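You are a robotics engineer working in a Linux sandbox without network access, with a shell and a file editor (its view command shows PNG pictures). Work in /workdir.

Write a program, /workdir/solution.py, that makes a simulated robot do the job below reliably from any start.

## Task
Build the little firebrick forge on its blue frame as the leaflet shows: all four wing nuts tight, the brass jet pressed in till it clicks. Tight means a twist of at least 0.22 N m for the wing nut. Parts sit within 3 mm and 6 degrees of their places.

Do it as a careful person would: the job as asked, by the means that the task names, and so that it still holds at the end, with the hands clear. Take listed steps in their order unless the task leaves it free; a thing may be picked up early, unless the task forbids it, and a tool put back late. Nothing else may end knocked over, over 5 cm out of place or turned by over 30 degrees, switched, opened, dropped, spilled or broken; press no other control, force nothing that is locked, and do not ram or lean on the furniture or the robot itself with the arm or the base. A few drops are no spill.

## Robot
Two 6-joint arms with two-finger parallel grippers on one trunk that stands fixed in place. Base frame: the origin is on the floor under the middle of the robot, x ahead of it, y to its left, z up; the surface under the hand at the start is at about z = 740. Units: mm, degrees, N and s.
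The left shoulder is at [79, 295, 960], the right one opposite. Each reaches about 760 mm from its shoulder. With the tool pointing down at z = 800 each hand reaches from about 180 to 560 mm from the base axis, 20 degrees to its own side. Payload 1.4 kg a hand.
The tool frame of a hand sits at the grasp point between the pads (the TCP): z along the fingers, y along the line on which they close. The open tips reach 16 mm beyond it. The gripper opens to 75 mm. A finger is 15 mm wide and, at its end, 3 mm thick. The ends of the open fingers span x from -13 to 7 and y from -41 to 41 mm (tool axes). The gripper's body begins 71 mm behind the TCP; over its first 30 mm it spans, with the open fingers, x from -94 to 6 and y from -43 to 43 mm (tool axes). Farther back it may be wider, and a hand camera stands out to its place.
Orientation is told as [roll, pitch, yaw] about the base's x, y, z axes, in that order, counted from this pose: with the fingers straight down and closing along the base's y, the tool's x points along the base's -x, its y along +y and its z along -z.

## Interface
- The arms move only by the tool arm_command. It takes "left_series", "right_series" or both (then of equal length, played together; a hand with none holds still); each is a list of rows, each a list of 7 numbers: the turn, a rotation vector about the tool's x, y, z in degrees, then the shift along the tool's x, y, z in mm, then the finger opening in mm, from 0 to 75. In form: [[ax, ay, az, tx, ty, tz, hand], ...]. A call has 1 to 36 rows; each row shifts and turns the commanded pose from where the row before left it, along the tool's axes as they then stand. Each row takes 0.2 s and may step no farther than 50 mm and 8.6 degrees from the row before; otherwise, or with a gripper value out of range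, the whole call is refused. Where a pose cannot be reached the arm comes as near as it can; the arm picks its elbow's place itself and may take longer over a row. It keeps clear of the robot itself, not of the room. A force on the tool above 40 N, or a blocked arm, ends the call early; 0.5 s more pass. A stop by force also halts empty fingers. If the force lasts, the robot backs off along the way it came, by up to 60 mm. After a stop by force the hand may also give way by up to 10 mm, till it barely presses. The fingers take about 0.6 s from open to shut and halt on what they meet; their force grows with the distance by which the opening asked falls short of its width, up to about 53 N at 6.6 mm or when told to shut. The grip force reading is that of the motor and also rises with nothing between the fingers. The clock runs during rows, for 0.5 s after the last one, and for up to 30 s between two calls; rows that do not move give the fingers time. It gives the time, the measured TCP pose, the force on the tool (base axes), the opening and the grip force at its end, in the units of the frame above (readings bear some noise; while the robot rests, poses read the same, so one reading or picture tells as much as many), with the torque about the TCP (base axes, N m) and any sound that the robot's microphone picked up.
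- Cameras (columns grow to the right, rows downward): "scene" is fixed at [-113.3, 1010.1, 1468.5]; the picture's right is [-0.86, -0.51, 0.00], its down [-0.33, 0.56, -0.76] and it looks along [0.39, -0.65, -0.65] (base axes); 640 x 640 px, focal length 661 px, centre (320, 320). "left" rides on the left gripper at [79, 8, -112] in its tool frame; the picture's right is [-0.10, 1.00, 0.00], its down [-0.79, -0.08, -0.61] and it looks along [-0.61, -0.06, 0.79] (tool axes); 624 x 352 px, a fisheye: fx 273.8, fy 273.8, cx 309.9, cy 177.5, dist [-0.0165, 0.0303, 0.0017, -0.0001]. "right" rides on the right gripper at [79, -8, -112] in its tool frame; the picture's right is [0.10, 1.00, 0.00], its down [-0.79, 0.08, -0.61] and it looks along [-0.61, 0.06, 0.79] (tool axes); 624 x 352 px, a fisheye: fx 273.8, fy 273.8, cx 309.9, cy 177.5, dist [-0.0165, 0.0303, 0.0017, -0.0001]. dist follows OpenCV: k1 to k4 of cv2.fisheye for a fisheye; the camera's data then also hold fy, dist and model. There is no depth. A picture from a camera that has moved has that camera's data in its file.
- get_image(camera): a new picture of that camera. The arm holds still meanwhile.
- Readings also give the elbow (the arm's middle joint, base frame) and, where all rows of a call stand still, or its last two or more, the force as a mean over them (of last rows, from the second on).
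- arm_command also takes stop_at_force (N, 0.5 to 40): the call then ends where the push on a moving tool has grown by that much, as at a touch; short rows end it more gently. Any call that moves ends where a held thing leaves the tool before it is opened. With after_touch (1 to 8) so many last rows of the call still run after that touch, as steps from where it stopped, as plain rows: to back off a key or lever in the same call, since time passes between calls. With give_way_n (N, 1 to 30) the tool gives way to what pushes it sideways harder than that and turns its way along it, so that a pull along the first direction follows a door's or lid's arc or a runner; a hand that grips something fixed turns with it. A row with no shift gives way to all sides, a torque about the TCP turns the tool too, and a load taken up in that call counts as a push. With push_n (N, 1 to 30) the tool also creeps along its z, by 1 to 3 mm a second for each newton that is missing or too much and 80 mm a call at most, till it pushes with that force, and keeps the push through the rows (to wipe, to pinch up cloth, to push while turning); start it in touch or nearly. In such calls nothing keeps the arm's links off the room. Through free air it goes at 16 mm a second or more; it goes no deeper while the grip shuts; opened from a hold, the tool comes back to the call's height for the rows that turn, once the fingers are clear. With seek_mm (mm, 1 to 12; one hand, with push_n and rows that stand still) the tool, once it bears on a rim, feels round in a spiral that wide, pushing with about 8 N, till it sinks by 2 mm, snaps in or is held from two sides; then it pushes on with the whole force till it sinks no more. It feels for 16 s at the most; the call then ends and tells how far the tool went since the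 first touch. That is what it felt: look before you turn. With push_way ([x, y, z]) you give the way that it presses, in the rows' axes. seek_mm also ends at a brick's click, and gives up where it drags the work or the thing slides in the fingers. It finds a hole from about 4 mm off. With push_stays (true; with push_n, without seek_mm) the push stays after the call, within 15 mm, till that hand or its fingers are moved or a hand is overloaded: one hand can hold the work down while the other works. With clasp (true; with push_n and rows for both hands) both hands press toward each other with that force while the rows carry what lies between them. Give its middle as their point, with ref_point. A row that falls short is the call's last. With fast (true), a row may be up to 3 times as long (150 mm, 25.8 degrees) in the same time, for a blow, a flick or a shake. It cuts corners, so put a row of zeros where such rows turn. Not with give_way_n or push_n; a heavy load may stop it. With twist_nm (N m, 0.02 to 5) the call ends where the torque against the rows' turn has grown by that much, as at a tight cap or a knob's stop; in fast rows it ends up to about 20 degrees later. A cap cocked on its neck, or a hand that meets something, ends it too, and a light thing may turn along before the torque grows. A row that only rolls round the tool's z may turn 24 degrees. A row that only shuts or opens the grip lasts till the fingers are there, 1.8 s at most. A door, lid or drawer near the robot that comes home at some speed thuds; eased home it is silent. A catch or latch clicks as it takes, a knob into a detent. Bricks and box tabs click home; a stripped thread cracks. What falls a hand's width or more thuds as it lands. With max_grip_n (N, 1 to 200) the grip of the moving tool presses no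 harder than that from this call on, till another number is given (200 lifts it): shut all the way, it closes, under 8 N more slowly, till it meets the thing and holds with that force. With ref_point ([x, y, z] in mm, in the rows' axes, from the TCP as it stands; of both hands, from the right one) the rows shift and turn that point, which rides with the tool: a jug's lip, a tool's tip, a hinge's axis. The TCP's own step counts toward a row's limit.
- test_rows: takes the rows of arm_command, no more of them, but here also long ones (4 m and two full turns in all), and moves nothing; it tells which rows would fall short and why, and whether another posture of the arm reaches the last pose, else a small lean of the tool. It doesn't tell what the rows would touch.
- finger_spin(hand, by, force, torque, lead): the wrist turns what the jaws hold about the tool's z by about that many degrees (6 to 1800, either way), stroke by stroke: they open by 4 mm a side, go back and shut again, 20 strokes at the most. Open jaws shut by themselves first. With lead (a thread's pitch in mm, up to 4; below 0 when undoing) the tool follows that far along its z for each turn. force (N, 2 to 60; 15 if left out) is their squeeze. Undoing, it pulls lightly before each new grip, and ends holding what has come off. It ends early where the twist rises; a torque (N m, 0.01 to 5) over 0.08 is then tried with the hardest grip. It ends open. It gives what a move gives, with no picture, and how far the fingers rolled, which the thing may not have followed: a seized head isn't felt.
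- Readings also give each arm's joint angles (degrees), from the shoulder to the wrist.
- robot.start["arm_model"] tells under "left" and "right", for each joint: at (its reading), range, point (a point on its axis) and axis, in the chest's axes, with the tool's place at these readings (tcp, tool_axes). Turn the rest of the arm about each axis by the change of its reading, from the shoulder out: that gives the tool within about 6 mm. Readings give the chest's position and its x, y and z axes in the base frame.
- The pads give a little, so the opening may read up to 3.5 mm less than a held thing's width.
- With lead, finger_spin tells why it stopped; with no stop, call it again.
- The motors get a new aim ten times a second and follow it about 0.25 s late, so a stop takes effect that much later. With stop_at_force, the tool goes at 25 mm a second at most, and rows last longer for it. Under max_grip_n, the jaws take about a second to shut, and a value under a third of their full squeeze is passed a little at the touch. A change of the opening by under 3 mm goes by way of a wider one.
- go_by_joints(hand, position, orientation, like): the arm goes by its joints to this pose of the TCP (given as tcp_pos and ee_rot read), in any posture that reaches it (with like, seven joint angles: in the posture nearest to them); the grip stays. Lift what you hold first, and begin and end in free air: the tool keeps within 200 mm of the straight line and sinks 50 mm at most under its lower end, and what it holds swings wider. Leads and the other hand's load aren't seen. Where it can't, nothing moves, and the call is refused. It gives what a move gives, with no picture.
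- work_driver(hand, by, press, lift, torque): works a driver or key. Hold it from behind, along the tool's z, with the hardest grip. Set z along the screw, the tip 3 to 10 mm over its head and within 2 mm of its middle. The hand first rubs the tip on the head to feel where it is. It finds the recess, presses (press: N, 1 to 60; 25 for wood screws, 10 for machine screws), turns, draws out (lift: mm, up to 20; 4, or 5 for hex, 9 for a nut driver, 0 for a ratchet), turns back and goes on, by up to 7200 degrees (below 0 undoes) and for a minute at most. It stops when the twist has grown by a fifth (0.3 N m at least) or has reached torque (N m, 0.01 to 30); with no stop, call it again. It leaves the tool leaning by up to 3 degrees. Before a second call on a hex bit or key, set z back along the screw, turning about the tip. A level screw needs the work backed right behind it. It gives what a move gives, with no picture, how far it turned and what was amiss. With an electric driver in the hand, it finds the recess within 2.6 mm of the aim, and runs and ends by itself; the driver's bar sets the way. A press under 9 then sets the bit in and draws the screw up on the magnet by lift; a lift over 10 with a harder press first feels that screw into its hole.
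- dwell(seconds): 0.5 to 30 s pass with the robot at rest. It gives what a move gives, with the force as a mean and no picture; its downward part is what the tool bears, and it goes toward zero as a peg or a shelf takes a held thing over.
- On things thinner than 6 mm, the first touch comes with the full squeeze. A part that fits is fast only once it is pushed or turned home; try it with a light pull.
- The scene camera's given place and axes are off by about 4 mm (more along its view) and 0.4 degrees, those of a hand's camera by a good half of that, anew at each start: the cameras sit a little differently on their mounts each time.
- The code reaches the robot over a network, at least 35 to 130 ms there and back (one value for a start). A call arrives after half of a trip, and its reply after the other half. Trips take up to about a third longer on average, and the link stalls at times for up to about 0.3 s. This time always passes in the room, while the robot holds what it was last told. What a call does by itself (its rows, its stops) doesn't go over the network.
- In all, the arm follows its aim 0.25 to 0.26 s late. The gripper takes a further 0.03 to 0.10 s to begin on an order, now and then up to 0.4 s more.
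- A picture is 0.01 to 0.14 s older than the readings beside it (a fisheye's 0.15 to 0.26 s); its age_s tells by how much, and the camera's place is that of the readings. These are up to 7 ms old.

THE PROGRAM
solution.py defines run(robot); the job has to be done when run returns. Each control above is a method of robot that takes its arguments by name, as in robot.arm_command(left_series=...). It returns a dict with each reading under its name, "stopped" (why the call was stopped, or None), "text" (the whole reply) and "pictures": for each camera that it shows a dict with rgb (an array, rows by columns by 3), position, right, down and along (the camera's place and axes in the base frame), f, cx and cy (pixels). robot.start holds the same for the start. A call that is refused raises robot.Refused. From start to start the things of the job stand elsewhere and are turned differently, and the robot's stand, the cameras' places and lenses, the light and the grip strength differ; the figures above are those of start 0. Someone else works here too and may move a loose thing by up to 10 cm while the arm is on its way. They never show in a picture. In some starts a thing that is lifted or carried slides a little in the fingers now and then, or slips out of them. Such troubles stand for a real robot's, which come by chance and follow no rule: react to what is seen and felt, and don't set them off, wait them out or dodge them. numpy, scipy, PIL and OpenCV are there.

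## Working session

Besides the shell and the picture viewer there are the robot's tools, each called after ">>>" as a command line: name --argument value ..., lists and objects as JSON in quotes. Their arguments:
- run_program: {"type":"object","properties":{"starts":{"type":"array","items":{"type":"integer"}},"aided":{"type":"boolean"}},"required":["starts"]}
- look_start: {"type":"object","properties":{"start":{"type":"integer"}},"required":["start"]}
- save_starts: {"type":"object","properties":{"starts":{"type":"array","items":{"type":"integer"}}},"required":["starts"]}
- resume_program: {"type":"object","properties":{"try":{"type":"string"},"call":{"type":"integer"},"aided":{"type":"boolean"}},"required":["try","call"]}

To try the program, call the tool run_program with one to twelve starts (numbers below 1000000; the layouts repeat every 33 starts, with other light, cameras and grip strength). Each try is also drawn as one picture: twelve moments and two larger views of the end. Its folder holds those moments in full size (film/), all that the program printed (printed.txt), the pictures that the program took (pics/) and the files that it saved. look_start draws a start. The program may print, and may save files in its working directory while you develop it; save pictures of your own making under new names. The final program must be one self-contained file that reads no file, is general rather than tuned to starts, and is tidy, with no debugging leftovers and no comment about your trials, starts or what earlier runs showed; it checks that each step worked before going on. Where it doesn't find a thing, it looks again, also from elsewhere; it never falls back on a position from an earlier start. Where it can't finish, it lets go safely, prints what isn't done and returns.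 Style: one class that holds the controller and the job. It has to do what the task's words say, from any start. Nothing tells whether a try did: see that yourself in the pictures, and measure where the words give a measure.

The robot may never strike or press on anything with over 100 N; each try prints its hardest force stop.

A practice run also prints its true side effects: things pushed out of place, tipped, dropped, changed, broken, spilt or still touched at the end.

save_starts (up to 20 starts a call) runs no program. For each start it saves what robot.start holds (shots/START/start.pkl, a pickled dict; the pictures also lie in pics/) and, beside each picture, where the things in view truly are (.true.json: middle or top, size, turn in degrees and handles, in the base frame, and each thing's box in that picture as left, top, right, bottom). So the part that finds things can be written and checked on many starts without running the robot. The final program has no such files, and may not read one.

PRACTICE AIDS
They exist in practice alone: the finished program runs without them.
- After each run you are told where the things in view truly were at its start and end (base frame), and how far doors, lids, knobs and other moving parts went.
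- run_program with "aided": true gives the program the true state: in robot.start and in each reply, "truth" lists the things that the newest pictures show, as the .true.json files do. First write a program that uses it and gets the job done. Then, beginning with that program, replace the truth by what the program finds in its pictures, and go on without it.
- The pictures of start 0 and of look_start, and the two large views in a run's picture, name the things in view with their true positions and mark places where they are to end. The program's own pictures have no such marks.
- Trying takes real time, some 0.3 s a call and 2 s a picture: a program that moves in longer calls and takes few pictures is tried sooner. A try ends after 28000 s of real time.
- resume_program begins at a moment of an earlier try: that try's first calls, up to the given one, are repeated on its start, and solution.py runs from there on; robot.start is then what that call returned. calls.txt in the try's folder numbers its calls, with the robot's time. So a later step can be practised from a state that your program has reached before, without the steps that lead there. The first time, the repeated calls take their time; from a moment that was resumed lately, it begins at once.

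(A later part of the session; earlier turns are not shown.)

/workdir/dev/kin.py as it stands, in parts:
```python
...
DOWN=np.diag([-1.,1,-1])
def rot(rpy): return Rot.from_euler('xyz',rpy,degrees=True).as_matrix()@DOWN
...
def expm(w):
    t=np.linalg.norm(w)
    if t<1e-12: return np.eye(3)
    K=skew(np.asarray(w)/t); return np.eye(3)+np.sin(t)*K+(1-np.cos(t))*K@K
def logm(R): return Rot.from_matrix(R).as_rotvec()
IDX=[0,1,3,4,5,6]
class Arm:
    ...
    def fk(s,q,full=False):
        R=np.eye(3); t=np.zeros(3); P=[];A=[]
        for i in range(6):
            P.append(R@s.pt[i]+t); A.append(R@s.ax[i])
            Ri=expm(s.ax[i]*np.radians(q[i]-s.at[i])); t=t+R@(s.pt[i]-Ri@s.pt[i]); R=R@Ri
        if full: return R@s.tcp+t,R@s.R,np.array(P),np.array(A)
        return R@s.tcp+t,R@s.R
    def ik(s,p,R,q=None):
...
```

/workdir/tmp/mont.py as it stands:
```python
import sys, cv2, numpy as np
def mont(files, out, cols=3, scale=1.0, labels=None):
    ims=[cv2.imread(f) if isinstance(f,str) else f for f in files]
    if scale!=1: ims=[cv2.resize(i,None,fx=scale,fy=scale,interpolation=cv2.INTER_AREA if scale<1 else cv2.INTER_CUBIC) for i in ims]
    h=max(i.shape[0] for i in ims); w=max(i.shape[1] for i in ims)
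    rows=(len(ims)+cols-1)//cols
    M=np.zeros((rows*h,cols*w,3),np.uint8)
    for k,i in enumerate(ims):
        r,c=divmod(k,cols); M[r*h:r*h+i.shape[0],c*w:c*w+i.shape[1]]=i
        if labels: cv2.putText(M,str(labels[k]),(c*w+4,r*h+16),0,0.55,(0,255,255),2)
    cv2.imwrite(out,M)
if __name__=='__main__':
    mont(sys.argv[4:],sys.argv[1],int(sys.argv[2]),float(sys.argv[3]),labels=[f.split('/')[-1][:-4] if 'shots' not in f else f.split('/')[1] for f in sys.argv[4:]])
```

View /workdir/tmp/m.png

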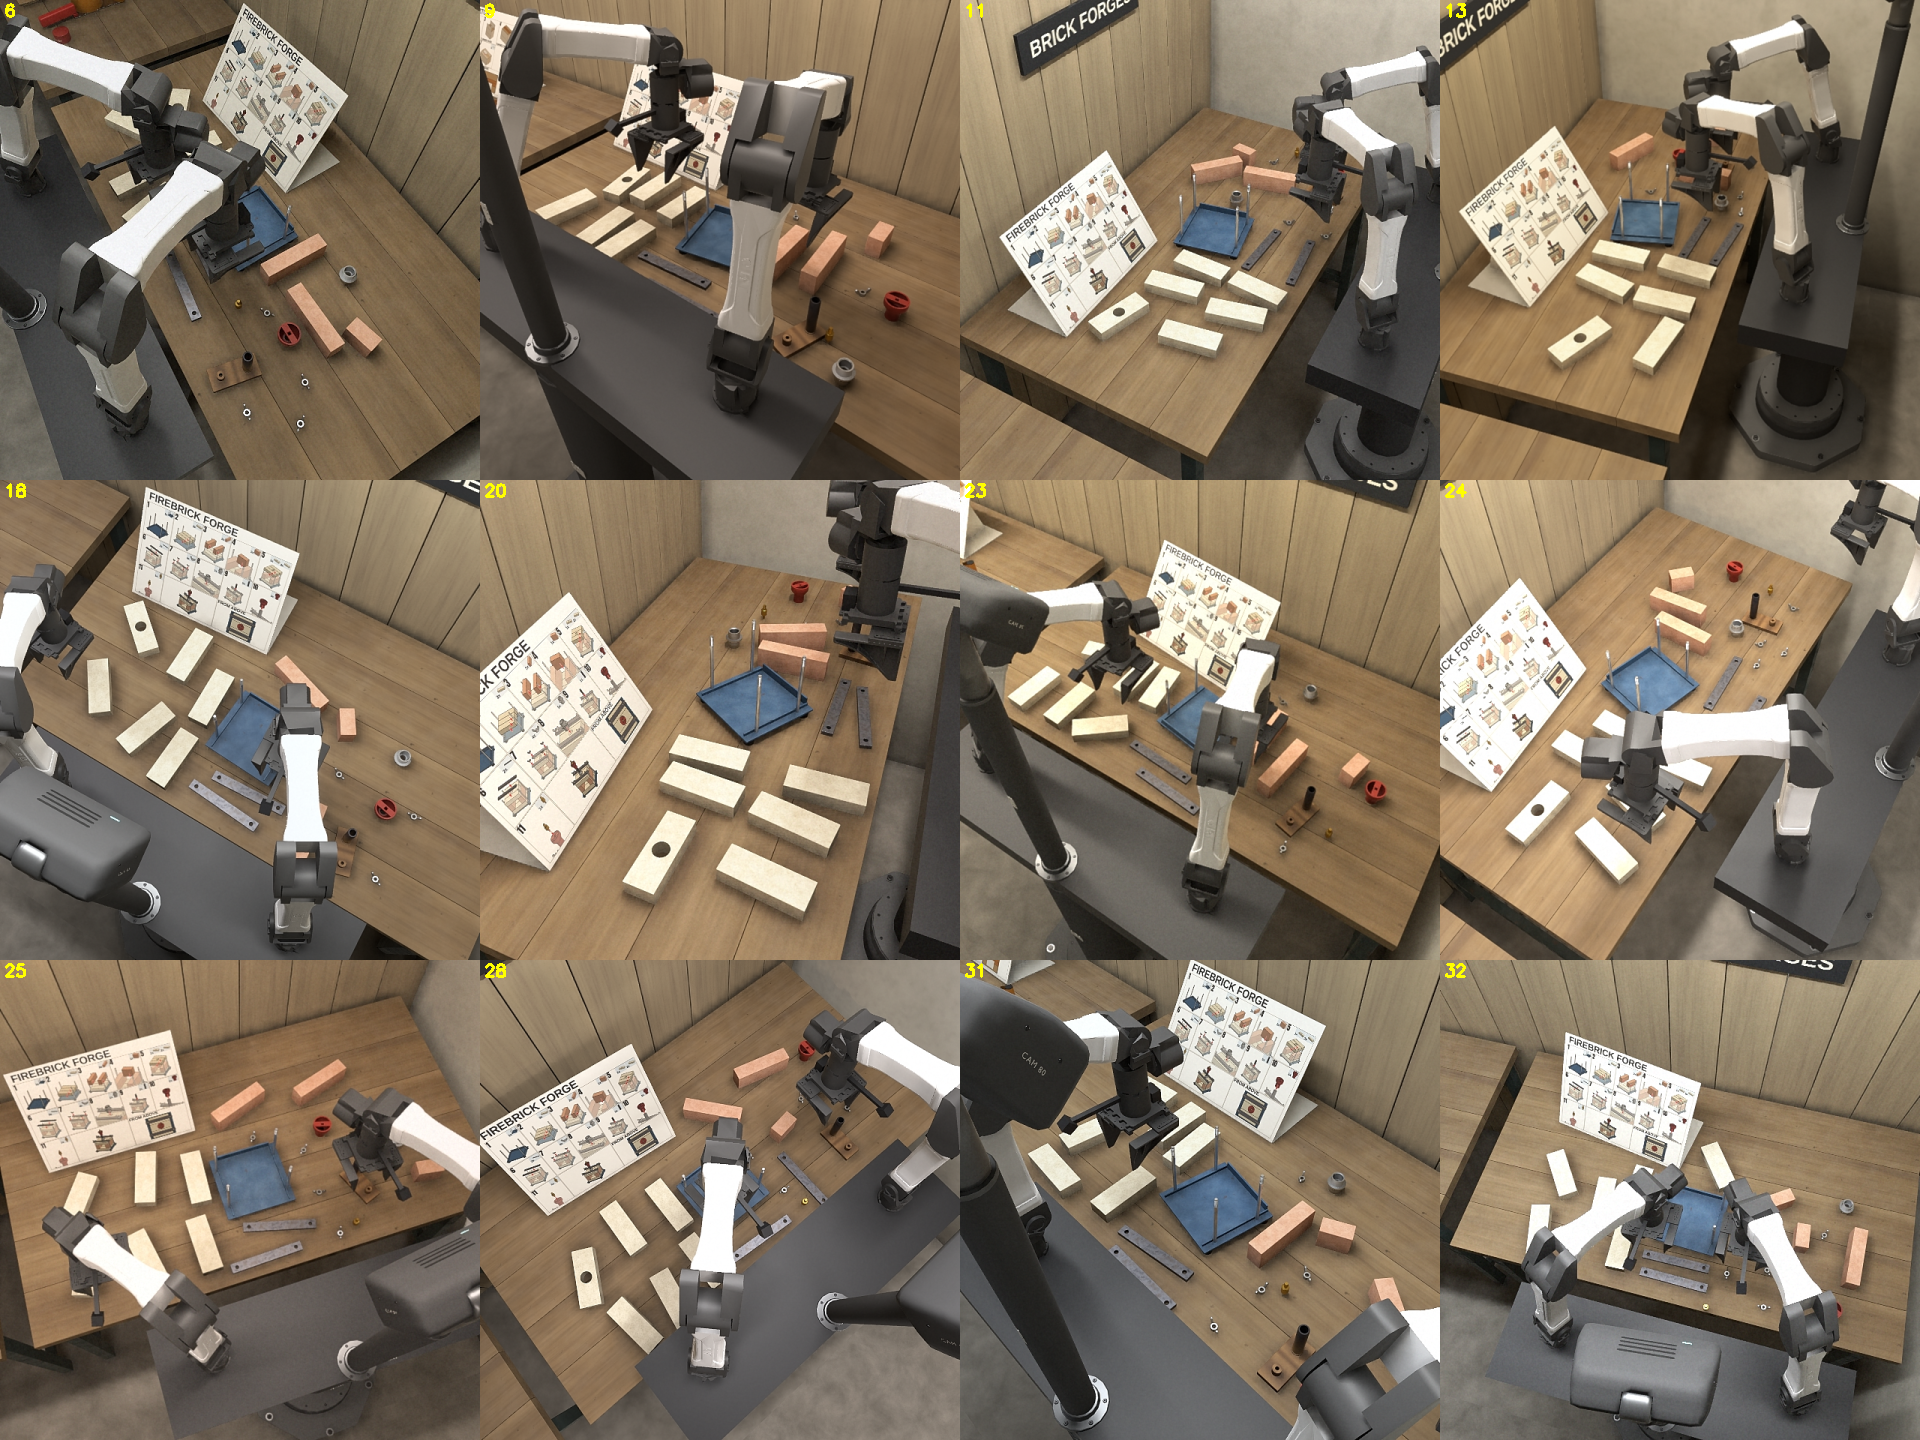

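```bash
cd /workdir; cat > dev/ex.py <<'E'
import numpy as np, pickle, time, os
from kin import *
CAM={'left':np.array([79,8,-112.]),'right':np.array([79,-8,-112.])}
def tool(yaw,tilt=0,roll=0):
    "yaw about vertical, tilt forward (fingers pointing away)"
    return Rot.from_euler('ZYZ',[yaw,-tilt,roll],degrees=True).as_matrix()@DOWN
class Ex:
    def __init__(s,robot,start=None):
        s.robot=robot; s.r=robot.start; st=start or robot.start
        s.arm={h:Arm(st,h) for h in CAM}; s.cmd={h:s.pose(h) for h in CAM}; s.open={h:75 for h in CAM}; s.n=0; s.t0=time.time()
    def pose(s,h): return np.array(s.r[h+'_tcp_pos'],float),rot(s.r[h+'_ee_rot'])
    def q(s,h): return np.array(s.r[h+'_joint angles'])[IDX]
    def play(s,h,poses,**kw):
        p,R=s.cmd[h]; rows=[]
        for p2,R2 in poses:
            rows.append([*np.degrees(logm(R.T@R2)),*(R.T@(p2-p)),s.open[h]]); p,R=p2,R2
        for i in range(0,len(rows),36):
            s.r=s.robot.arm_command(**{h+'_series':np.array(rows[i:i+36]).tolist()},**kw)
            if s.r['stopped']:
                print('STOP',s.r['stopped']); s.cmd[h]=s.pose(h); return False
        s.cmd[h]=(p,R); return True
    def goto(s,h,p,R,step=45,**kw):
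        a=s.arm[h]; p=np.array(p,float)
        q0=a.ik(*s.cmd[h],s.q(h))[0]; q1,e,m=a.ik(p,R)
        if e>.5 or m<0.5: print('unreachable',h,p,np.round(q1),e); return False
        for n in range(1,200):
            P=[s.cmd[h]]+[a.fk(q0+(q1-q0)*(k+1)/n) for k in range(n)]
            if all(np.linalg.norm(x[0]-y[0])<step and np.linalg.norm(logm(x[1].T@y[1]))<.145 for x,y in zip(P,P[1:])): break
        return s.play(h,P[1:]+[P[-1]],**kw)
    def line(s,h,p,R=None,step=20,hold=0,**kw):
        p0,R0=s.cmd[h]; R=R0 if R is None else R; w=logm(R0.T@R); p=np.array(p,float)
        n=int(max(np.linalg.norm(p-p0)/step,np.linalg.norm(w)/.14))+1
        return s.play(h,[(p0+(p-p0)*min(k+1,n)/n,R0@expm(w*min(k+1,n)/n)) for k in range(n+hold)],**kw)
    def snap(s,h,tag=''):
        r=s.robot.get_image(camera=h); s.n+=1
        pickle.dump({'h':h,'tag':tag,'r':{k:v for k,v in s.r.items() if k!='pictures'},'g':r,'cmd':s.cmd.get(h)},open(f'snap{s.n:03d}.pkl','wb'))
        return r
    def bearing(s,h,p): return np.degrees(np.arctan2(p[1]-s.arm[h].pt[0][1],p[0]-s.arm[h].pt[0][0]))
E
cat > solution.py <<'E'
import sys; sys.path.insert(0,'/workdir/dev')
from ex import *
def run(robot):
    e=Ex(robot); t=time.time(); print('begin',t)
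    pickle.dump(robot.start,open('start.pkl','wb'))
    T={x['name']:np.array(x['centre']) for x in robot.start['truth']}
    if abs(T['forge frame'][1]-185)<1:
        a=np.array([581,596,742.]); b=np.array([593,132,742.]); c=np.array([816,138,975.])
        u=b-a; v=c-b; n=np.cross(u,v); n/=np.linalg.norm(n); print(n)
        e.goto('right',[300,-300,980],tool(0))
        e.goto('left',[400,400,1000],tool(10,20))
        for j,fv in enumerate([.25,.55,.82]):
            for fu in [.1,.3,.5,.7,.9][::1 if j%2==0 else -1]:
                p=a+u*fu+v*fv+n*55
                if j==0 and fu>.6: p=p+np.array([0,0,90])
                if e.goto('left',p,tool(0,40)): r=e.snap('left','leaf')
        print(r['text'],r.keys())
        e.goto('left',[350,400,1000],tool(10,20))
    else:
        F=T['forge frame']
        e.goto('left',[300,400,980],tool(10,0))
        e.goto('right',[300,-400,980],tool(-10,0))
        e.snap('scene')
        rng=np.random.default_rng(int(F[0]))
        for h,sg in (('left',1),('right',-1)):
            k=0
            while k<20:
                p=np.array([rng.uniform(230,520),sg*rng.uniform(0,480),rng.uniform(950,1080)])
                R=tool(e.bearing(h,p)+rng.uniform(-30,30),rng.uniform(-25,35),rng.uniform(-70,70))
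                q,er,m=e.arm[h].ik(p,R)
                if er>.1 or m<2: continue
                if (p+R@CAM[h])[0]<130 : continue
                k+=1; e.line(h,p,R,step=45,hold=1); e.snap(h,'cal')
                if np.linalg.norm(e.pose(h)[0]-p)>8: print('off',e.pose(h)[0]-p); e.cmd[h]=e.pose(h)
            e.goto(h,[300,sg*400,980],tool(10*sg,0))
    print('end',time.time(),time.time()-t)
E
```

```text
(no output)
```

>>> run_program --starts '[0,25,11]' --aided true

```text
start 0: the program ran to its end; ended at 20 s after 19 calls; force stops 0; side effects: none; picture: runs/004_start0/film.png
truly, at the start (base frame, mm): forge frame middle [450.0, 185.0, 822.0], turned -97.0 degrees; flat firebrick middle [299.0, 342.0, 756.0], turned -4.0 degrees; flat firebrick middle [479.0, 352.0, 756.0], turned 2.0 degrees; flat firebrick middle [291.0, 456.0, 756.0], turned 0.0 degrees; flat firebrick middle [485.0, 437.0, 756.0], turned 1.0 degrees; flat firebrick middle [295.0, 641.0, 756.0], turned -37.0 degrees; bored firebrick middle [455.0, 597.0, 756.0], turned -53.0 degrees; long firebrick middle [470.0, 5.0, 768.0], turned -91.0 degrees; clamp bar middle [237.0, 178.0, 745.0], turned -102.0 degrees; long firebrick middle [658.0, -92.0, 768.0], turned -102.0 degrees; clamp bar middle [301.0, 168.0, 745.0], turned -89.0 degrees; short firebrick middle [666.0, 16.0, 768.0], turned 56.0 degrees; burner nozzle middle [234.0, -286.0, 763.0], turned 97.0 degrees; burner pipe middle [311.0, -144.0, 796.0], turned -88.0 degrees; air bell middle [275.0, -69.0, 765.0], turned -64.0 degrees; wing nut middle [513.0, 49.0, 749.0], turned -1.0 degrees
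truly, at the end (base frame, mm): forge frame middle [450.0, 185.0, 822.0], turned -97.0 degrees; flat firebrick middle [299.0, 342.0, 756.0], turned -4.0 degrees; flat firebrick middle [479.0, 352.0, 756.0], turned 2.0 degrees; flat firebrick middle [291.0, 456.0, 756.0], turned 0.0 degrees; flat firebrick middle [485.0, 437.0, 756.0], turned 1.0 degrees; flat firebrick middle [295.0, 641.0, 756.0], turned -37.0 degrees; bored firebrick middle [455.0, 597.0, 756.0], turned -53.0 degrees; long firebrick middle [470.0, 5.0, 768.0], turned -91.0 degrees; clamp bar middle [237.0, 178.0, 745.0], turned -102.0 degrees; long firebrick middle [658.0, -92.0, 768.0], turned -102.0 degrees; clamp bar middle [301.0, 168.0, 745.0], turned -89.0 degrees; short firebrick middle [666.0, 16.0, 768.0], turned 56.0 degrees; burner nozzle middle [234.0, -286.0, 763.0], turned 97.0 degrees; burner pipe middle [311.0, -144.0, 796.0], turned -88.0 degrees; air bell middle [275.0, -69.0, 765.0], turned -64.0 degrees; wing nut middle [513.0, 49.0, 749.0], turned -1.0 degrees
begin 1798032669.9126832
[-0.72207358 -0.01867432  0.69156418]
unreachable left [667.53595314 459.07291258 908.18602994] [-17.  72.  14.  56.  79. -13.] 0.5776336847667363
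unreachable left [665.13595314 551.87291258 908.18602994] [-25.  64.  31.  45.  74. -20.] 27.714315456649896
unreachable left [725.34595314 553.49291258 971.09602994] [-23.  65.  22.  53.  76. -18.] 98.12132984249855
unreachable left [727.74595314 460.69291258 971.09602994] [-15.  67.  16.  55.  80. -11.] 69.13912975558634
unreachable left [730.14595314 367.89291258 971.09602994] [-6. 67. 15. 55. 86. -5.] 52.72767025362332
unreachable left [732.54595314 275.09291258 971.09602994] [ 2. 67. 15. 55. 91.  2.] 51.92091958618489
unreachable left [734.94595314 182.29291258 971.09602994] [11. 67. 15. 54. 97.  8.] 61.89519413908135
taken dict_keys(['stopped', 'text', 'taken', 'truth', 'pictures'])
end 1798032694.5753372 24.662654399871826

start 25: the program ran to its end; ended at 116 s after 85 calls; force stops 0; side effects: none; picture: runs/004_start25/film.png
truly, at the start (base frame, mm): forge frame middle [485.0, 70.0, 822.0], turned -90.0 degrees; flat firebrick middle [350.0, 245.0, 756.0], turned 1.0 degrees; flat firebrick middle [537.0, 213.0, 756.0], turned -4.0 degrees; flat firebrick middle [360.0, 395.0, 756.0], turned 11.0 degrees; flat firebrick middle [579.0, 342.0, 756.0], turned -15.0 degrees; flat firebrick middle [572.0, 529.0, 756.0], turned -33.0 degrees; bored firebrick middle [386.0, 549.0, 756.0], turned -18.0 degrees; long firebrick middle [708.0, 36.0, 768.0], turned 21.0 degrees; clamp bar middle [271.0, 100.0, 745.0], turned 92.0 degrees; long firebrick middle [711.0, -210.0, 768.0], turned 18.0 degrees; clamp bar middle [342.0, 39.0, 745.0], turned -105.0 degrees; short firebrick middle [361.0, -391.0, 768.0], turned -98.0 degrees; burner nozzle middle [472.0, -351.0, 763.0], turned 147.0 degrees; burner pipe middle [416.0, -198.0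, 796.0], turned -69.0 degrees; air bell middle [573.0, -165.0, 765.0], turned 74.0 degrees; wing nut middle [273.0, -106.0, 749.0], turned -23.0 degrees
truly, at the end (base frame, mm): forge frame middle [485.0, 70.0, 822.0], turned -90.0 degrees; flat firebrick middle [350.0, 245.0, 756.0], turned 1.0 degrees; flat firebrick middle [537.0, 213.0, 756.0], turned -4.0 degrees; flat firebrick middle [360.0, 395.0, 756.0], turned 11.0 degrees; flat firebrick middle [579.0, 342.0, 756.0], turned -15.0 degrees; flat firebrick middle [572.0, 529.0, 756.0], turned -33.0 degrees; bored firebrick middle [386.0, 549.0, 756.0], turned -18.0 degrees; long firebrick middle [708.0, 36.0, 768.0], turned 21.0 degrees; clamp bar middle [271.0, 100.0, 745.0], turned 92.0 degrees; long firebrick middle [711.0, -210.0, 768.0], turned 18.0 degrees; clamp bar middle [342.0, 39.0, 745.0], turned -105.0 degrees; short firebrick middle [361.0, -391.0, 768.0], turned -98.0 degrees; burner nozzle middle [472.0, -351.0, 763.0], turned 147.0 degrees; burner pipe middle [416.0, -198.0, 796.0], turned -69.0 degrees; air bell middle [573.0, -165.0, 765.0], turned 74.0 degrees; wing nut middle [273.0, -106.0, 749.0], turned -23.0 degrees
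begin 1798032667.554094
end 1798032782.6314304 115.07733678817749

start 11: the program ran to its end; ended at 123 s after 85 calls; force stops 0; side effects: none; picture: runs/004_start11/film.png
truly, at the start (base frame, mm): forge frame middle [607.0, 24.0, 822.0], turned -170.0 degrees; flat firebrick middle [393.0, 190.0, 756.0], turned -5.0 degrees; flat firebrick middle [563.0, 182.0, 756.0], turned -2.0 degrees; flat firebrick middle [403.0, 291.0, 756.0], turned 13.0 degrees; flat firebrick middle [591.0, 281.0, 756.0], turned 8.0 degrees; flat firebrick middle [465.0, 416.0, 756.0], turned 9.0 degrees; bored firebrick middle [659.0, 438.0, 756.0], turned -108.0 degrees; long firebrick middle [566.0, -269.0, 768.0], turned 101.0 degrees; clamp bar middle [339.0, 17.0, 745.0], turned -85.0 degrees; long firebrick middle [740.0, -239.0, 768.0], turned 138.0 degrees; clamp bar middle [457.0, 19.0, 745.0], turned -94.0 degrees; short firebrick middle [700.0, -358.0, 768.0], turned -10.0 degrees; burner nozzle middle [616.0, -135.0, 763.0], turned -26.0 degrees; burner pipe middle [426.0, -313.0, 796.0], turned -96.0 degrees; air bell middle [388.0, -388.0, 765.0], turned -1.0 degrees; wing nut middle [437.0, -128.0, 749.0], turned 37.0 degrees
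truly, at the end (base frame, mm): forge frame middle [607.0, 24.0, 822.0], turned -170.0 degrees; flat firebrick middle [393.0, 190.0, 756.0], turned -5.0 degrees; flat firebrick middle [563.0, 182.0, 756.0], turned -2.0 degrees; flat firebrick middle [403.0, 291.0, 756.0], turned 13.0 degrees; flat firebrick middle [591.0, 281.0, 756.0], turned 8.0 degrees; flat firebrick middle [465.0, 416.0, 756.0], turned 9.0 degrees; bored firebrick middle [659.0, 438.0, 756.0], turned -108.0 degrees; long firebrick middle [566.0, -269.0, 768.0], turned 101.0 degrees; clamp bar middle [339.0, 17.0, 745.0], turned -85.0 degrees; long firebrick middle [740.0, -239.0, 768.0], turned 138.0 degrees; clamp bar middle [457.0, 19.0, 745.0], turned -94.0 degrees; short firebrick middle [700.0, -358.0, 768.0], turned -10.0 degrees; burner nozzle middle [616.0, -135.0, 763.0], turned -26.0 degrees; burner pipe middle [426.0, -313.0, 796.0], turned -96.0 degrees; air bell middle [388.0, -388.0, 765.0], turned -1.0 degrees; wing nut middle [437.0, -128.0, 749.0], turned 37.0 degrees
begin 1798032670.5048468
end 1798032789.8232331 119.31838703155518
```

```bash
cd /workdir; ls runs/004_start0 runs/004_start0/pics | head -60 | tr '\n' ' '; df -h . | tail -1; cat > dev/view.py <<'E'
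import pickle,cv2,numpy as np,sys,glob
sys.path.insert(0,'/workdir/tmp')
from mont import mont
def load(f):
    d=pickle.load(open(f,'rb')); d['pic']=d['g']['pictures'][d['h']]; return d
def undist(pic,f=400,size=(1000,640),pitch=0,yaw=0):
    from scipy.spatial.transform import Rotation as Rot
    K=np.array([[pic['f'],0,pic['cx']],[0,pic['fy'],pic['cy']],[0,0,1]])
    P=np.array([[f,0,size[0]/2],[0,f,size[1]/2],[0,0,1.]])
    R=Rot.from_euler('xy',[pitch,yaw],degrees=True).as_matrix()
    m=cv2.fisheye.initUndistortRectifyMap(K,np.array(pic['dist']),R,P,size,cv2.CV_32F)
    return cv2.remap(pic['rgb'],*m,cv2.INTER_CUBIC)[::-1,::-1,::-1].copy()
E
python3 - <<'E'
import sys; sys.path.insert(0,'/workdir/dev')
from view import *
fs=sorted(glob.glob('/workdir/runs/004_start0/snap*.pkl'))
mont([undist(load(f)['pic'],480,(960,520),-14) for f in [fs[i] for i in (0,2,4,5,6,7)]],'/workdir/tmp/m.png',2)
E
```

```text
runs/004_start0: calls.txt film film.png pics printed.txt snap001.pkl snap002.pkl snap003.pkl snap004.pkl snap005.pkl snap006.pkl snap007.pkl snap008.pkl solution.py start.pkl  runs/004_start0/pics: 000_left.json 000_left.png 000_right.json 000_right.png 000_scene.json 000_scene.png 005_left.json 005_left.png 007_left.json 007_left.png 009_left.json 009_left.png 011_left.json 011_left.png 014_left.json 014_left.png 016_left.json 016_left.png 018_left.json 018_left.png 020_left.json 020_left.png /dev/vda        252G  1.6G   80G   2% /
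```

View /workdir/tmp/m.png

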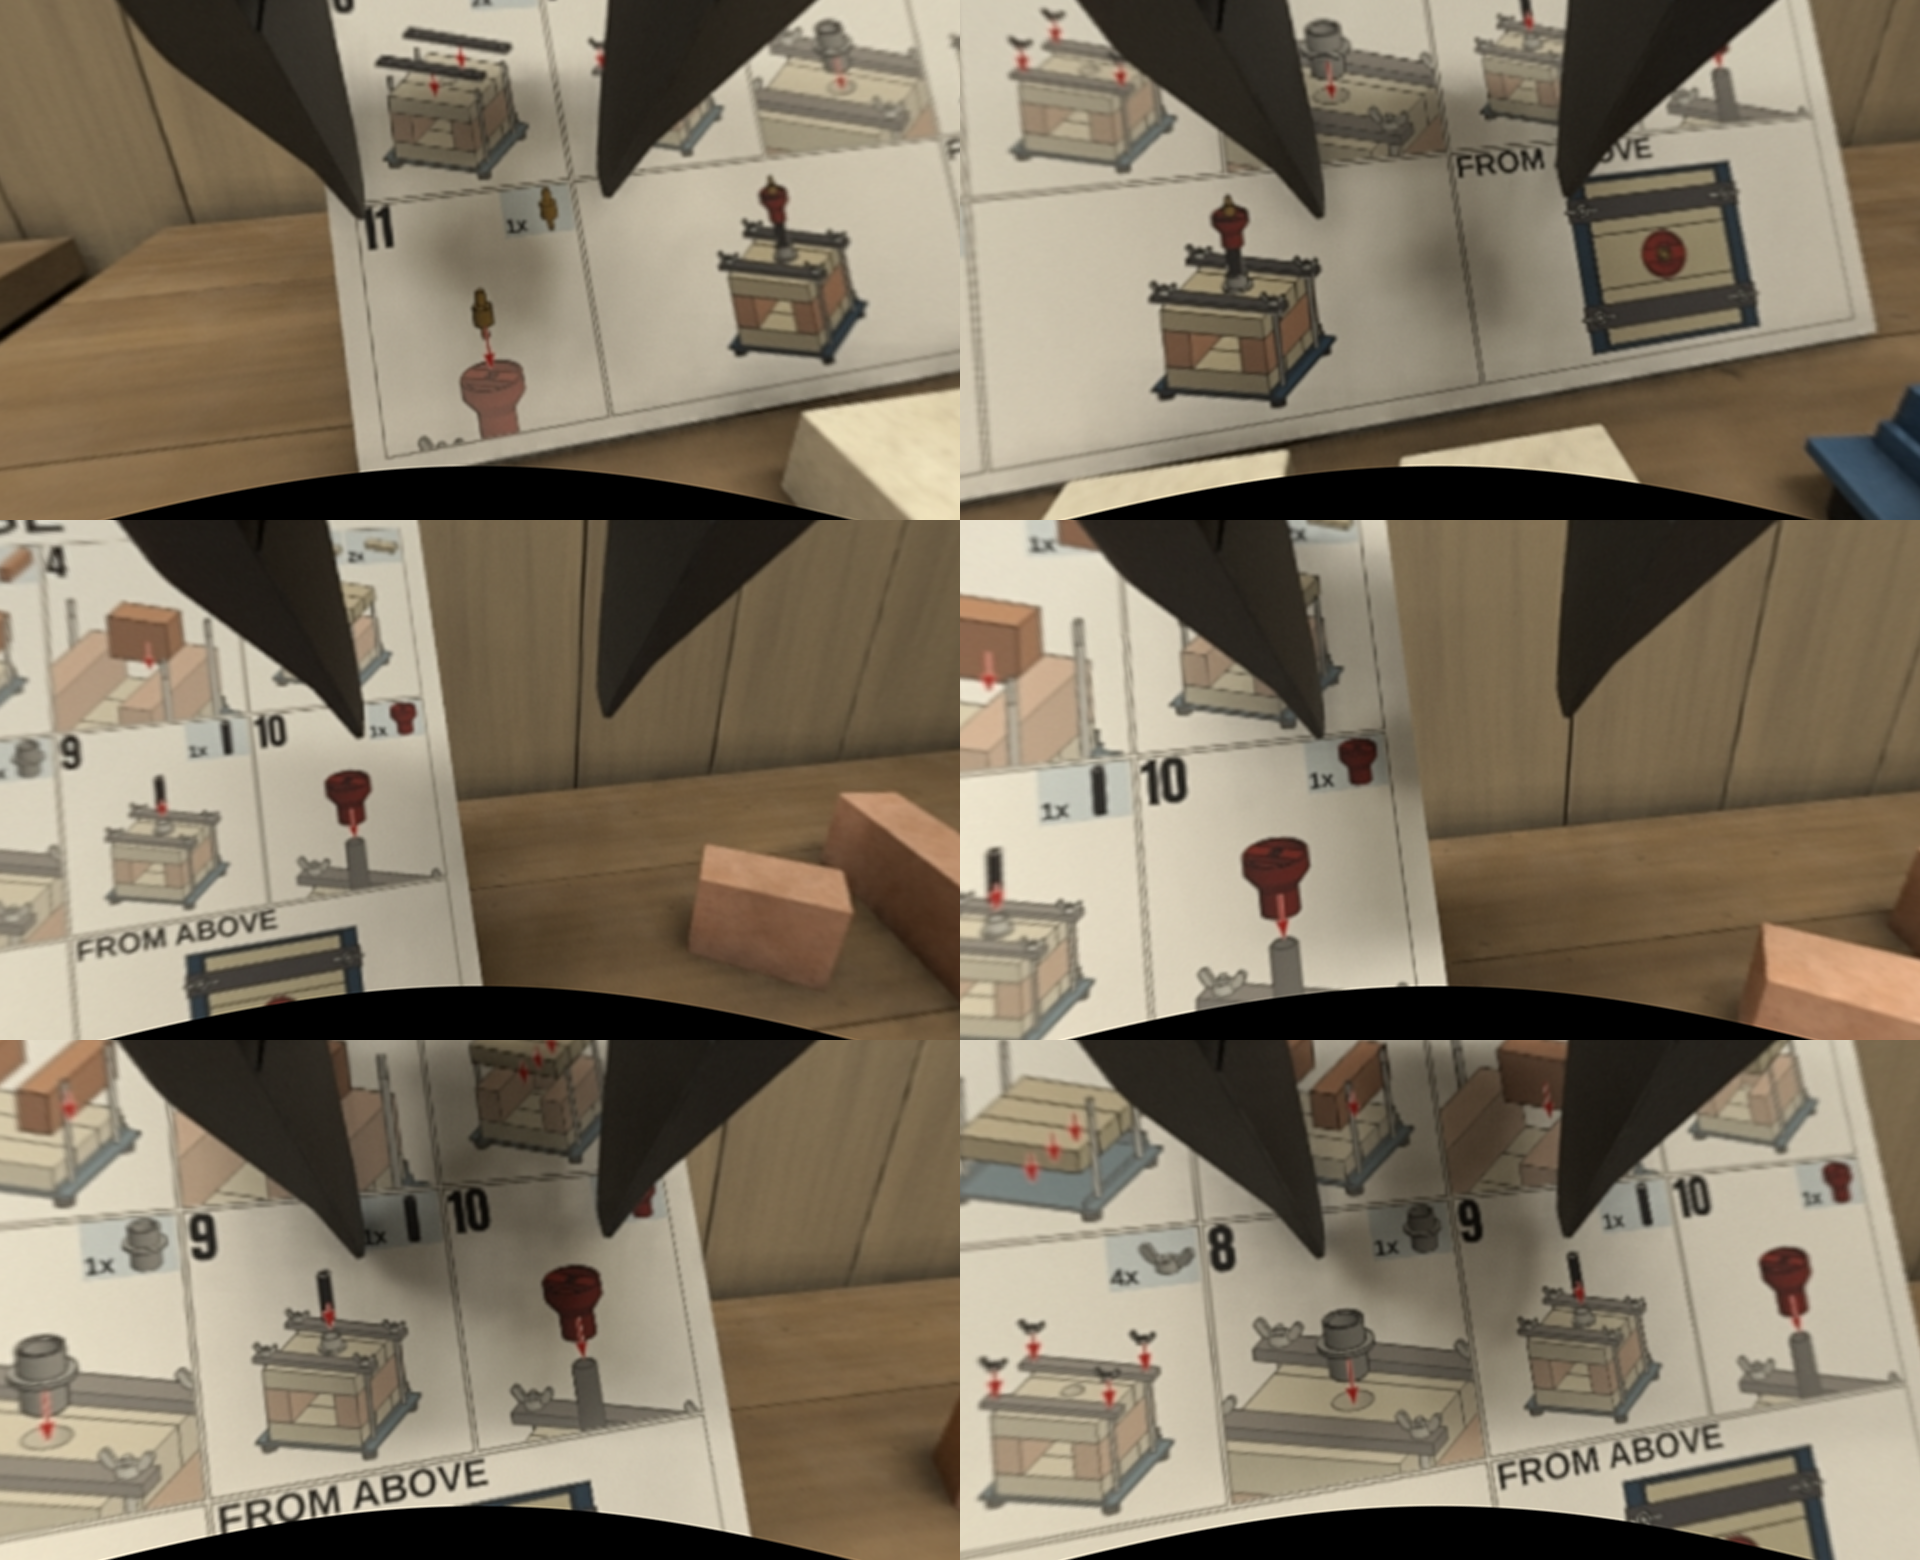

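View /workdir/runs/004_start25/film.png

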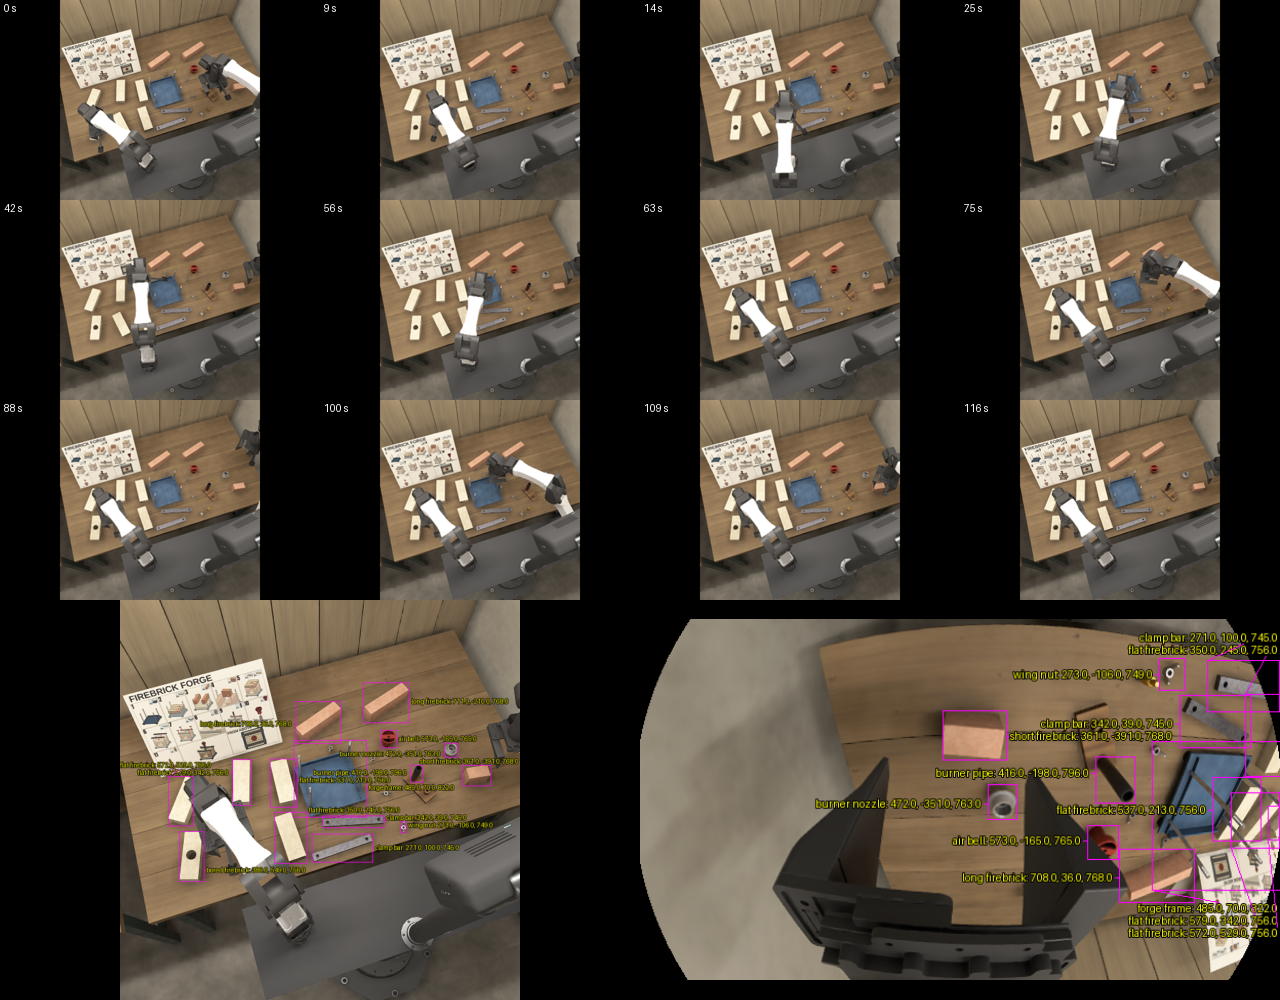

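```bash
cd /workdir; python3 - <<'E'
import sys; sys.path.insert(0,'/workdir/dev')
from view import *
fs=sorted(glob.glob('/workdir/runs/004_start25/snap*.pkl'))
I=[1,3,5,7,9,11,21,23,25,27,29,31]
mont([load(fs[i])['pic']['rgb'][::-1,::-1,::-1].copy() for i in I],'/workdir/tmp/m.png',3,labels=I)
E
```

```text
(no output)
```

View /workdir/tmp/m.png

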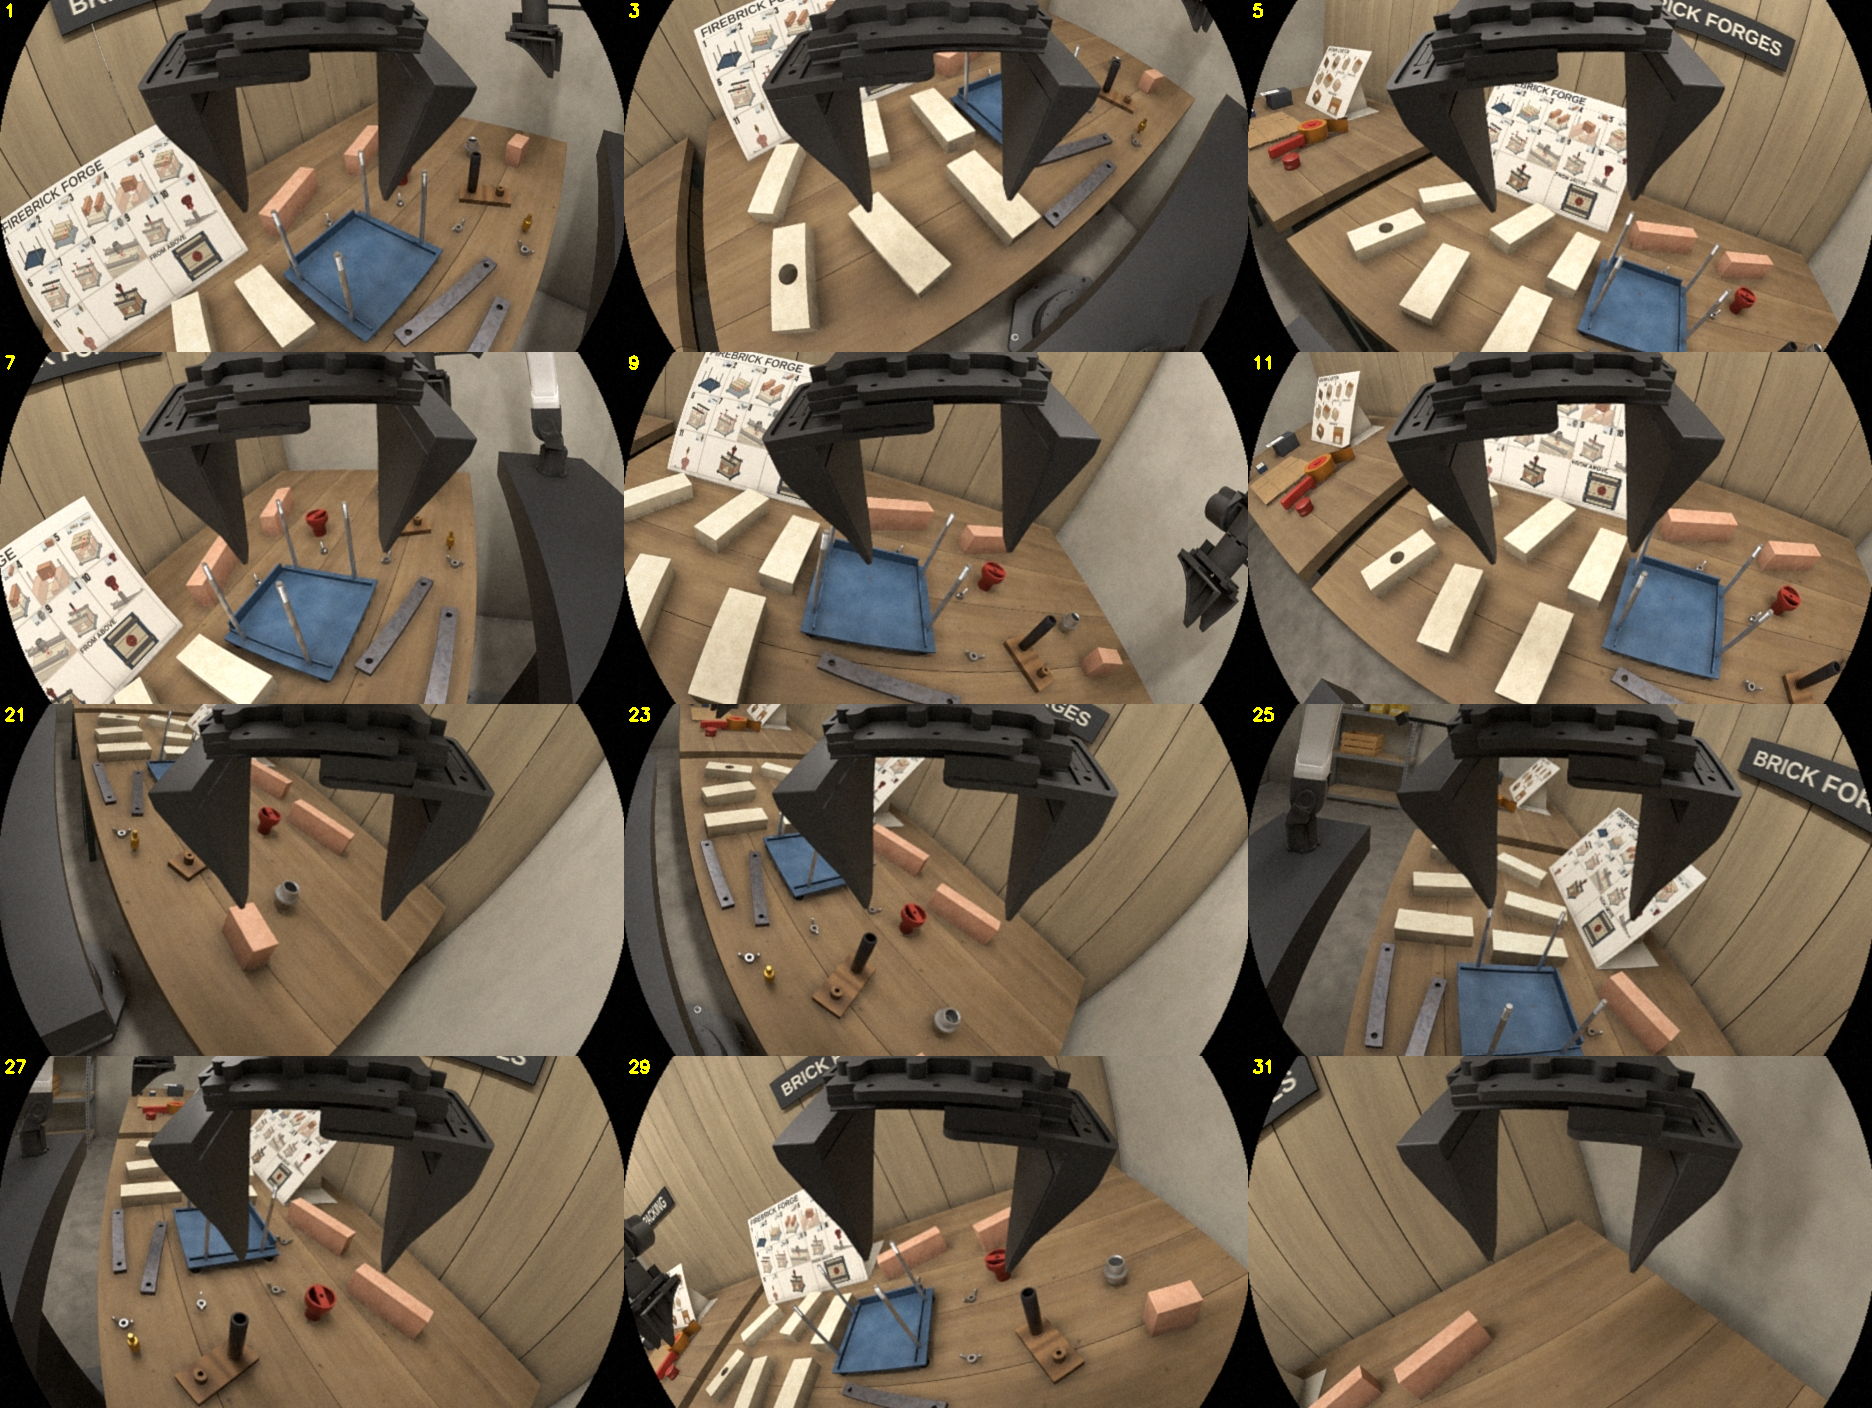

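```bash
cd /workdir; cat > solution.py <<'E'
import sys; sys.path.insert(0,'/workdir/dev')
from ex import *
def run(robot):
    e=Ex(robot); t=time.time()
    pickle.dump(robot.start,open('start.pkl','wb'))
    e.goto('left',[300,400,980],tool(10,0))
    e.goto('right',[300,-300,980],tool(0,0))
    def view(h,tag,p,yaws,tilts,d):
        p=np.array(p,float); b=e.bearing(h,p)
        e.line(h,[p[0]-30,p[1],960],tool(b,tilts[0]),step=45)
        for y,t in zip(yaws,tilts):
            R=tool(b+y,t)
            q=p+np.array([0,0,d])
            k=e.arm[h].ik(q,R)
            if k[1]>.1 or k[2]<1: print('skip',tag,y,t); continue
            e.line(h,q,R,step=30,hold=2); e.snap(h,tag)
        e.line(h,[p[0]-30,p[1],960],tool(b,tilts[0]),step=45)
    view('right','nozzle',[472,-351,786],[0,0,0,-30,30],[0,20,40,30,-10],35)
    view('right','bell',[573,-165,790],[0,0,-20,20],[30,45,30,20],35)
    view('right','pipe',[416,-198,839],[0,0,-40,0],[0,30,0,-15],35)
    view('right','nutjet',[285,-125,780],[0,0,-30,30,0],[0,25,15,15,-20],30)
    view('right','bar',[342,0,760],[0,0,30],[0,-15,0],45)
    e.goto('right',[300,-300,980],tool(0,0))
    F=np.array([485,70,0])
    for p,y,t in [([-60,40,950],-20,5),([-60,40,950],-70,5),([-20,0,950],0,25),([-20,60,950],-90,15),([-100,0,950],0,0)]:
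        e.line('left',F+p,tool(-30,t,0)@expm(np.radians([0,0,-(y+30)])),step=45,hold=2); e.snap('left','frame')
    for p,y,t in [([-160,60,950],-10,20),([-160,60,830],-10,20),([-160,60,830],-25,30),([-160,60,900],-25,40),([-160,60,960],-25,30)]:
        e.line('left',F+p,tool(y,t),step=45,hold=2); e.snap('left','frame')
    # own fingers against the leaflet, and seen from the other hand
    e.goto('left',[380,120,1080],tool(-40,45))
    e.goto('right',[430,-30,990],tool(20,10))
    for o in [75,55,38,20,8,0]:
        e.open['right']=o; e.play('right',[e.cmd['right']]*4); e.snap('right',f'open{o}'); e.snap('left',f'other{o}')
    e.goto('right',[430,-30,990],tool(20,10,90))
    for o in [0,20,55,75]:
        e.open['right']=o; e.play('right',[e.cmd['right']]*4); e.snap('left',f'other{o}')
    print('end',time.time()-t)
E
```

```text
(no output)
```

>>> run_program --starts '[25]' --aided true

```text
start 25: the program ran to its end; ended at 108 s after 103 calls; force stops 0; side effects: none; picture: runs/005_start25/film.png
truly, at the start (base frame, mm): forge frame middle [485.0, 70.0, 822.0], turned -90.0 degrees; flat firebrick middle [350.0, 245.0, 756.0], turned 1.0 degrees; flat firebrick middle [537.0, 213.0, 756.0], turned -4.0 degrees; flat firebrick middle [360.0, 395.0, 756.0], turned 11.0 degrees; flat firebrick middle [579.0, 342.0, 756.0], turned -15.0 degrees; flat firebrick middle [572.0, 529.0, 756.0], turned -33.0 degrees; bored firebrick middle [386.0, 549.0, 756.0], turned -18.0 degrees; long firebrick middle [708.0, 36.0, 768.0], turned 21.0 degrees; clamp bar middle [271.0, 100.0, 745.0], turned 92.0 degrees; long firebrick middle [711.0, -210.0, 768.0], turned 18.0 degrees; clamp bar middle [342.0, 39.0, 745.0], turned -105.0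 degrees; short firebrick middle [361.0, -391.0, 768.0], turned -98.0 degrees; burner nozzle middle [472.0, -351.0, 763.0], turned 147.0 degrees; burner pipe middle [416.0, -198.0, 796.0], turned -69.0 degrees; air bell middle [573.0, -165.0, 765.0], turned 74.0 degrees; wing nut middle [273.0, -106.0, 749.0], turned -23.0 degrees
truly, at the end (base frame, mm): forge frame middle [485.0, 70.0, 822.0], turned -90.0 degrees; flat firebrick middle [350.0, 245.0, 756.0], turned 1.0 degrees; flat firebrick middle [537.0, 213.0, 756.0], turned -4.0 degrees; flat firebrick middle [360.0, 395.0, 756.0], turned 11.0 degrees; flat firebrick middle [579.0, 342.0, 756.0], turned -15.0 degrees; flat firebrick middle [572.0, 529.0, 756.0], turned -33.0 degrees; bored firebrick middle [386.0, 549.0, 756.0], turned -18.0 degrees; long firebrick middle [708.0, 36.0, 768.0], turned 21.0 degrees; clamp bar middle [271.0, 100.0, 745.0], turned 92.0 degrees; long firebrick middle [711.0, -210.0, 768.0], turned 18.0 degrees; clamp bar middle [342.0, 39.0, 745.0], turned -105.0 degrees; short firebrick middle [361.0, -391.0, 768.0], turned -98.0 degrees; burner nozzle middle [472.0, -351.0, 763.0], turned 147.0 degrees; burner pipe middle [416.0, -198.0, 796.0], turned -69.0 degrees; air bell middle [573.0, -165.0, 765.0], turned 74.0 degrees; wing nut middle [273.0, -106.0, 749.0], turned -23.0 degrees
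unreachable right [430. -30. 990.] [36. 56. 18. 96. 93. 15.] 1.8321330993994067
end 1798032947.9147441
```

```bash
cd /workdir; python3 - <<'E'
import sys; sys.path.insert(0,'/workdir/dev')
from view import *
fs=sorted(glob.glob('/workdir/runs/005_start25/snap*.pkl'))
D=[load(f) for f in fs]
print([(i,d['tag']) for i,d in enumerate(D)])
I=[0,2,5,6,9,12,13,14,17,18,21,22,23,27,28]
mont([D[i]['pic']['rgb'][::-1,::-1,::-1].copy() for i in I],'/workdir/tmp/m.png',3,labels=I)
E
```

```text
[(0, 'nozzle'), (1, 'nozzle'), (2, 'nozzle'), (3, 'nozzle'), (4, 'nozzle'), (5, 'bell'), (6, 'bell'), (7, 'bell'), (8, 'bell'), (9, 'pipe'), (10, 'pipe'), (11, 'pipe'), (12, 'pipe'), (13, 'nutjet'), (14, 'nutjet'), (15, 'nutjet'), (16, 'nutjet'), (17, 'nutjet'), (18, 'bar'), (19, 'bar'), (20, 'bar'), (21, 'frame'), (22, 'frame'), (23, 'frame'), (24, 'frame'), (25, 'frame'), (26, 'frame'), (27, 'frame'), (28, 'frame'), (29, 'frame'), (30, 'frame'), (31, 'open75'), (32, 'other75'), (33, 'open55'), (34, 'other55'), (35, 'open38'), (36, 'other38'), (37, 'open20'), (38, 'other20'), (39, 'open8'), (40, 'other8'), (41, 'open0'), (42, 'other0'), (43, 'other0'), (44, 'other20'), (45, 'other55'), (46, 'other75')]
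```

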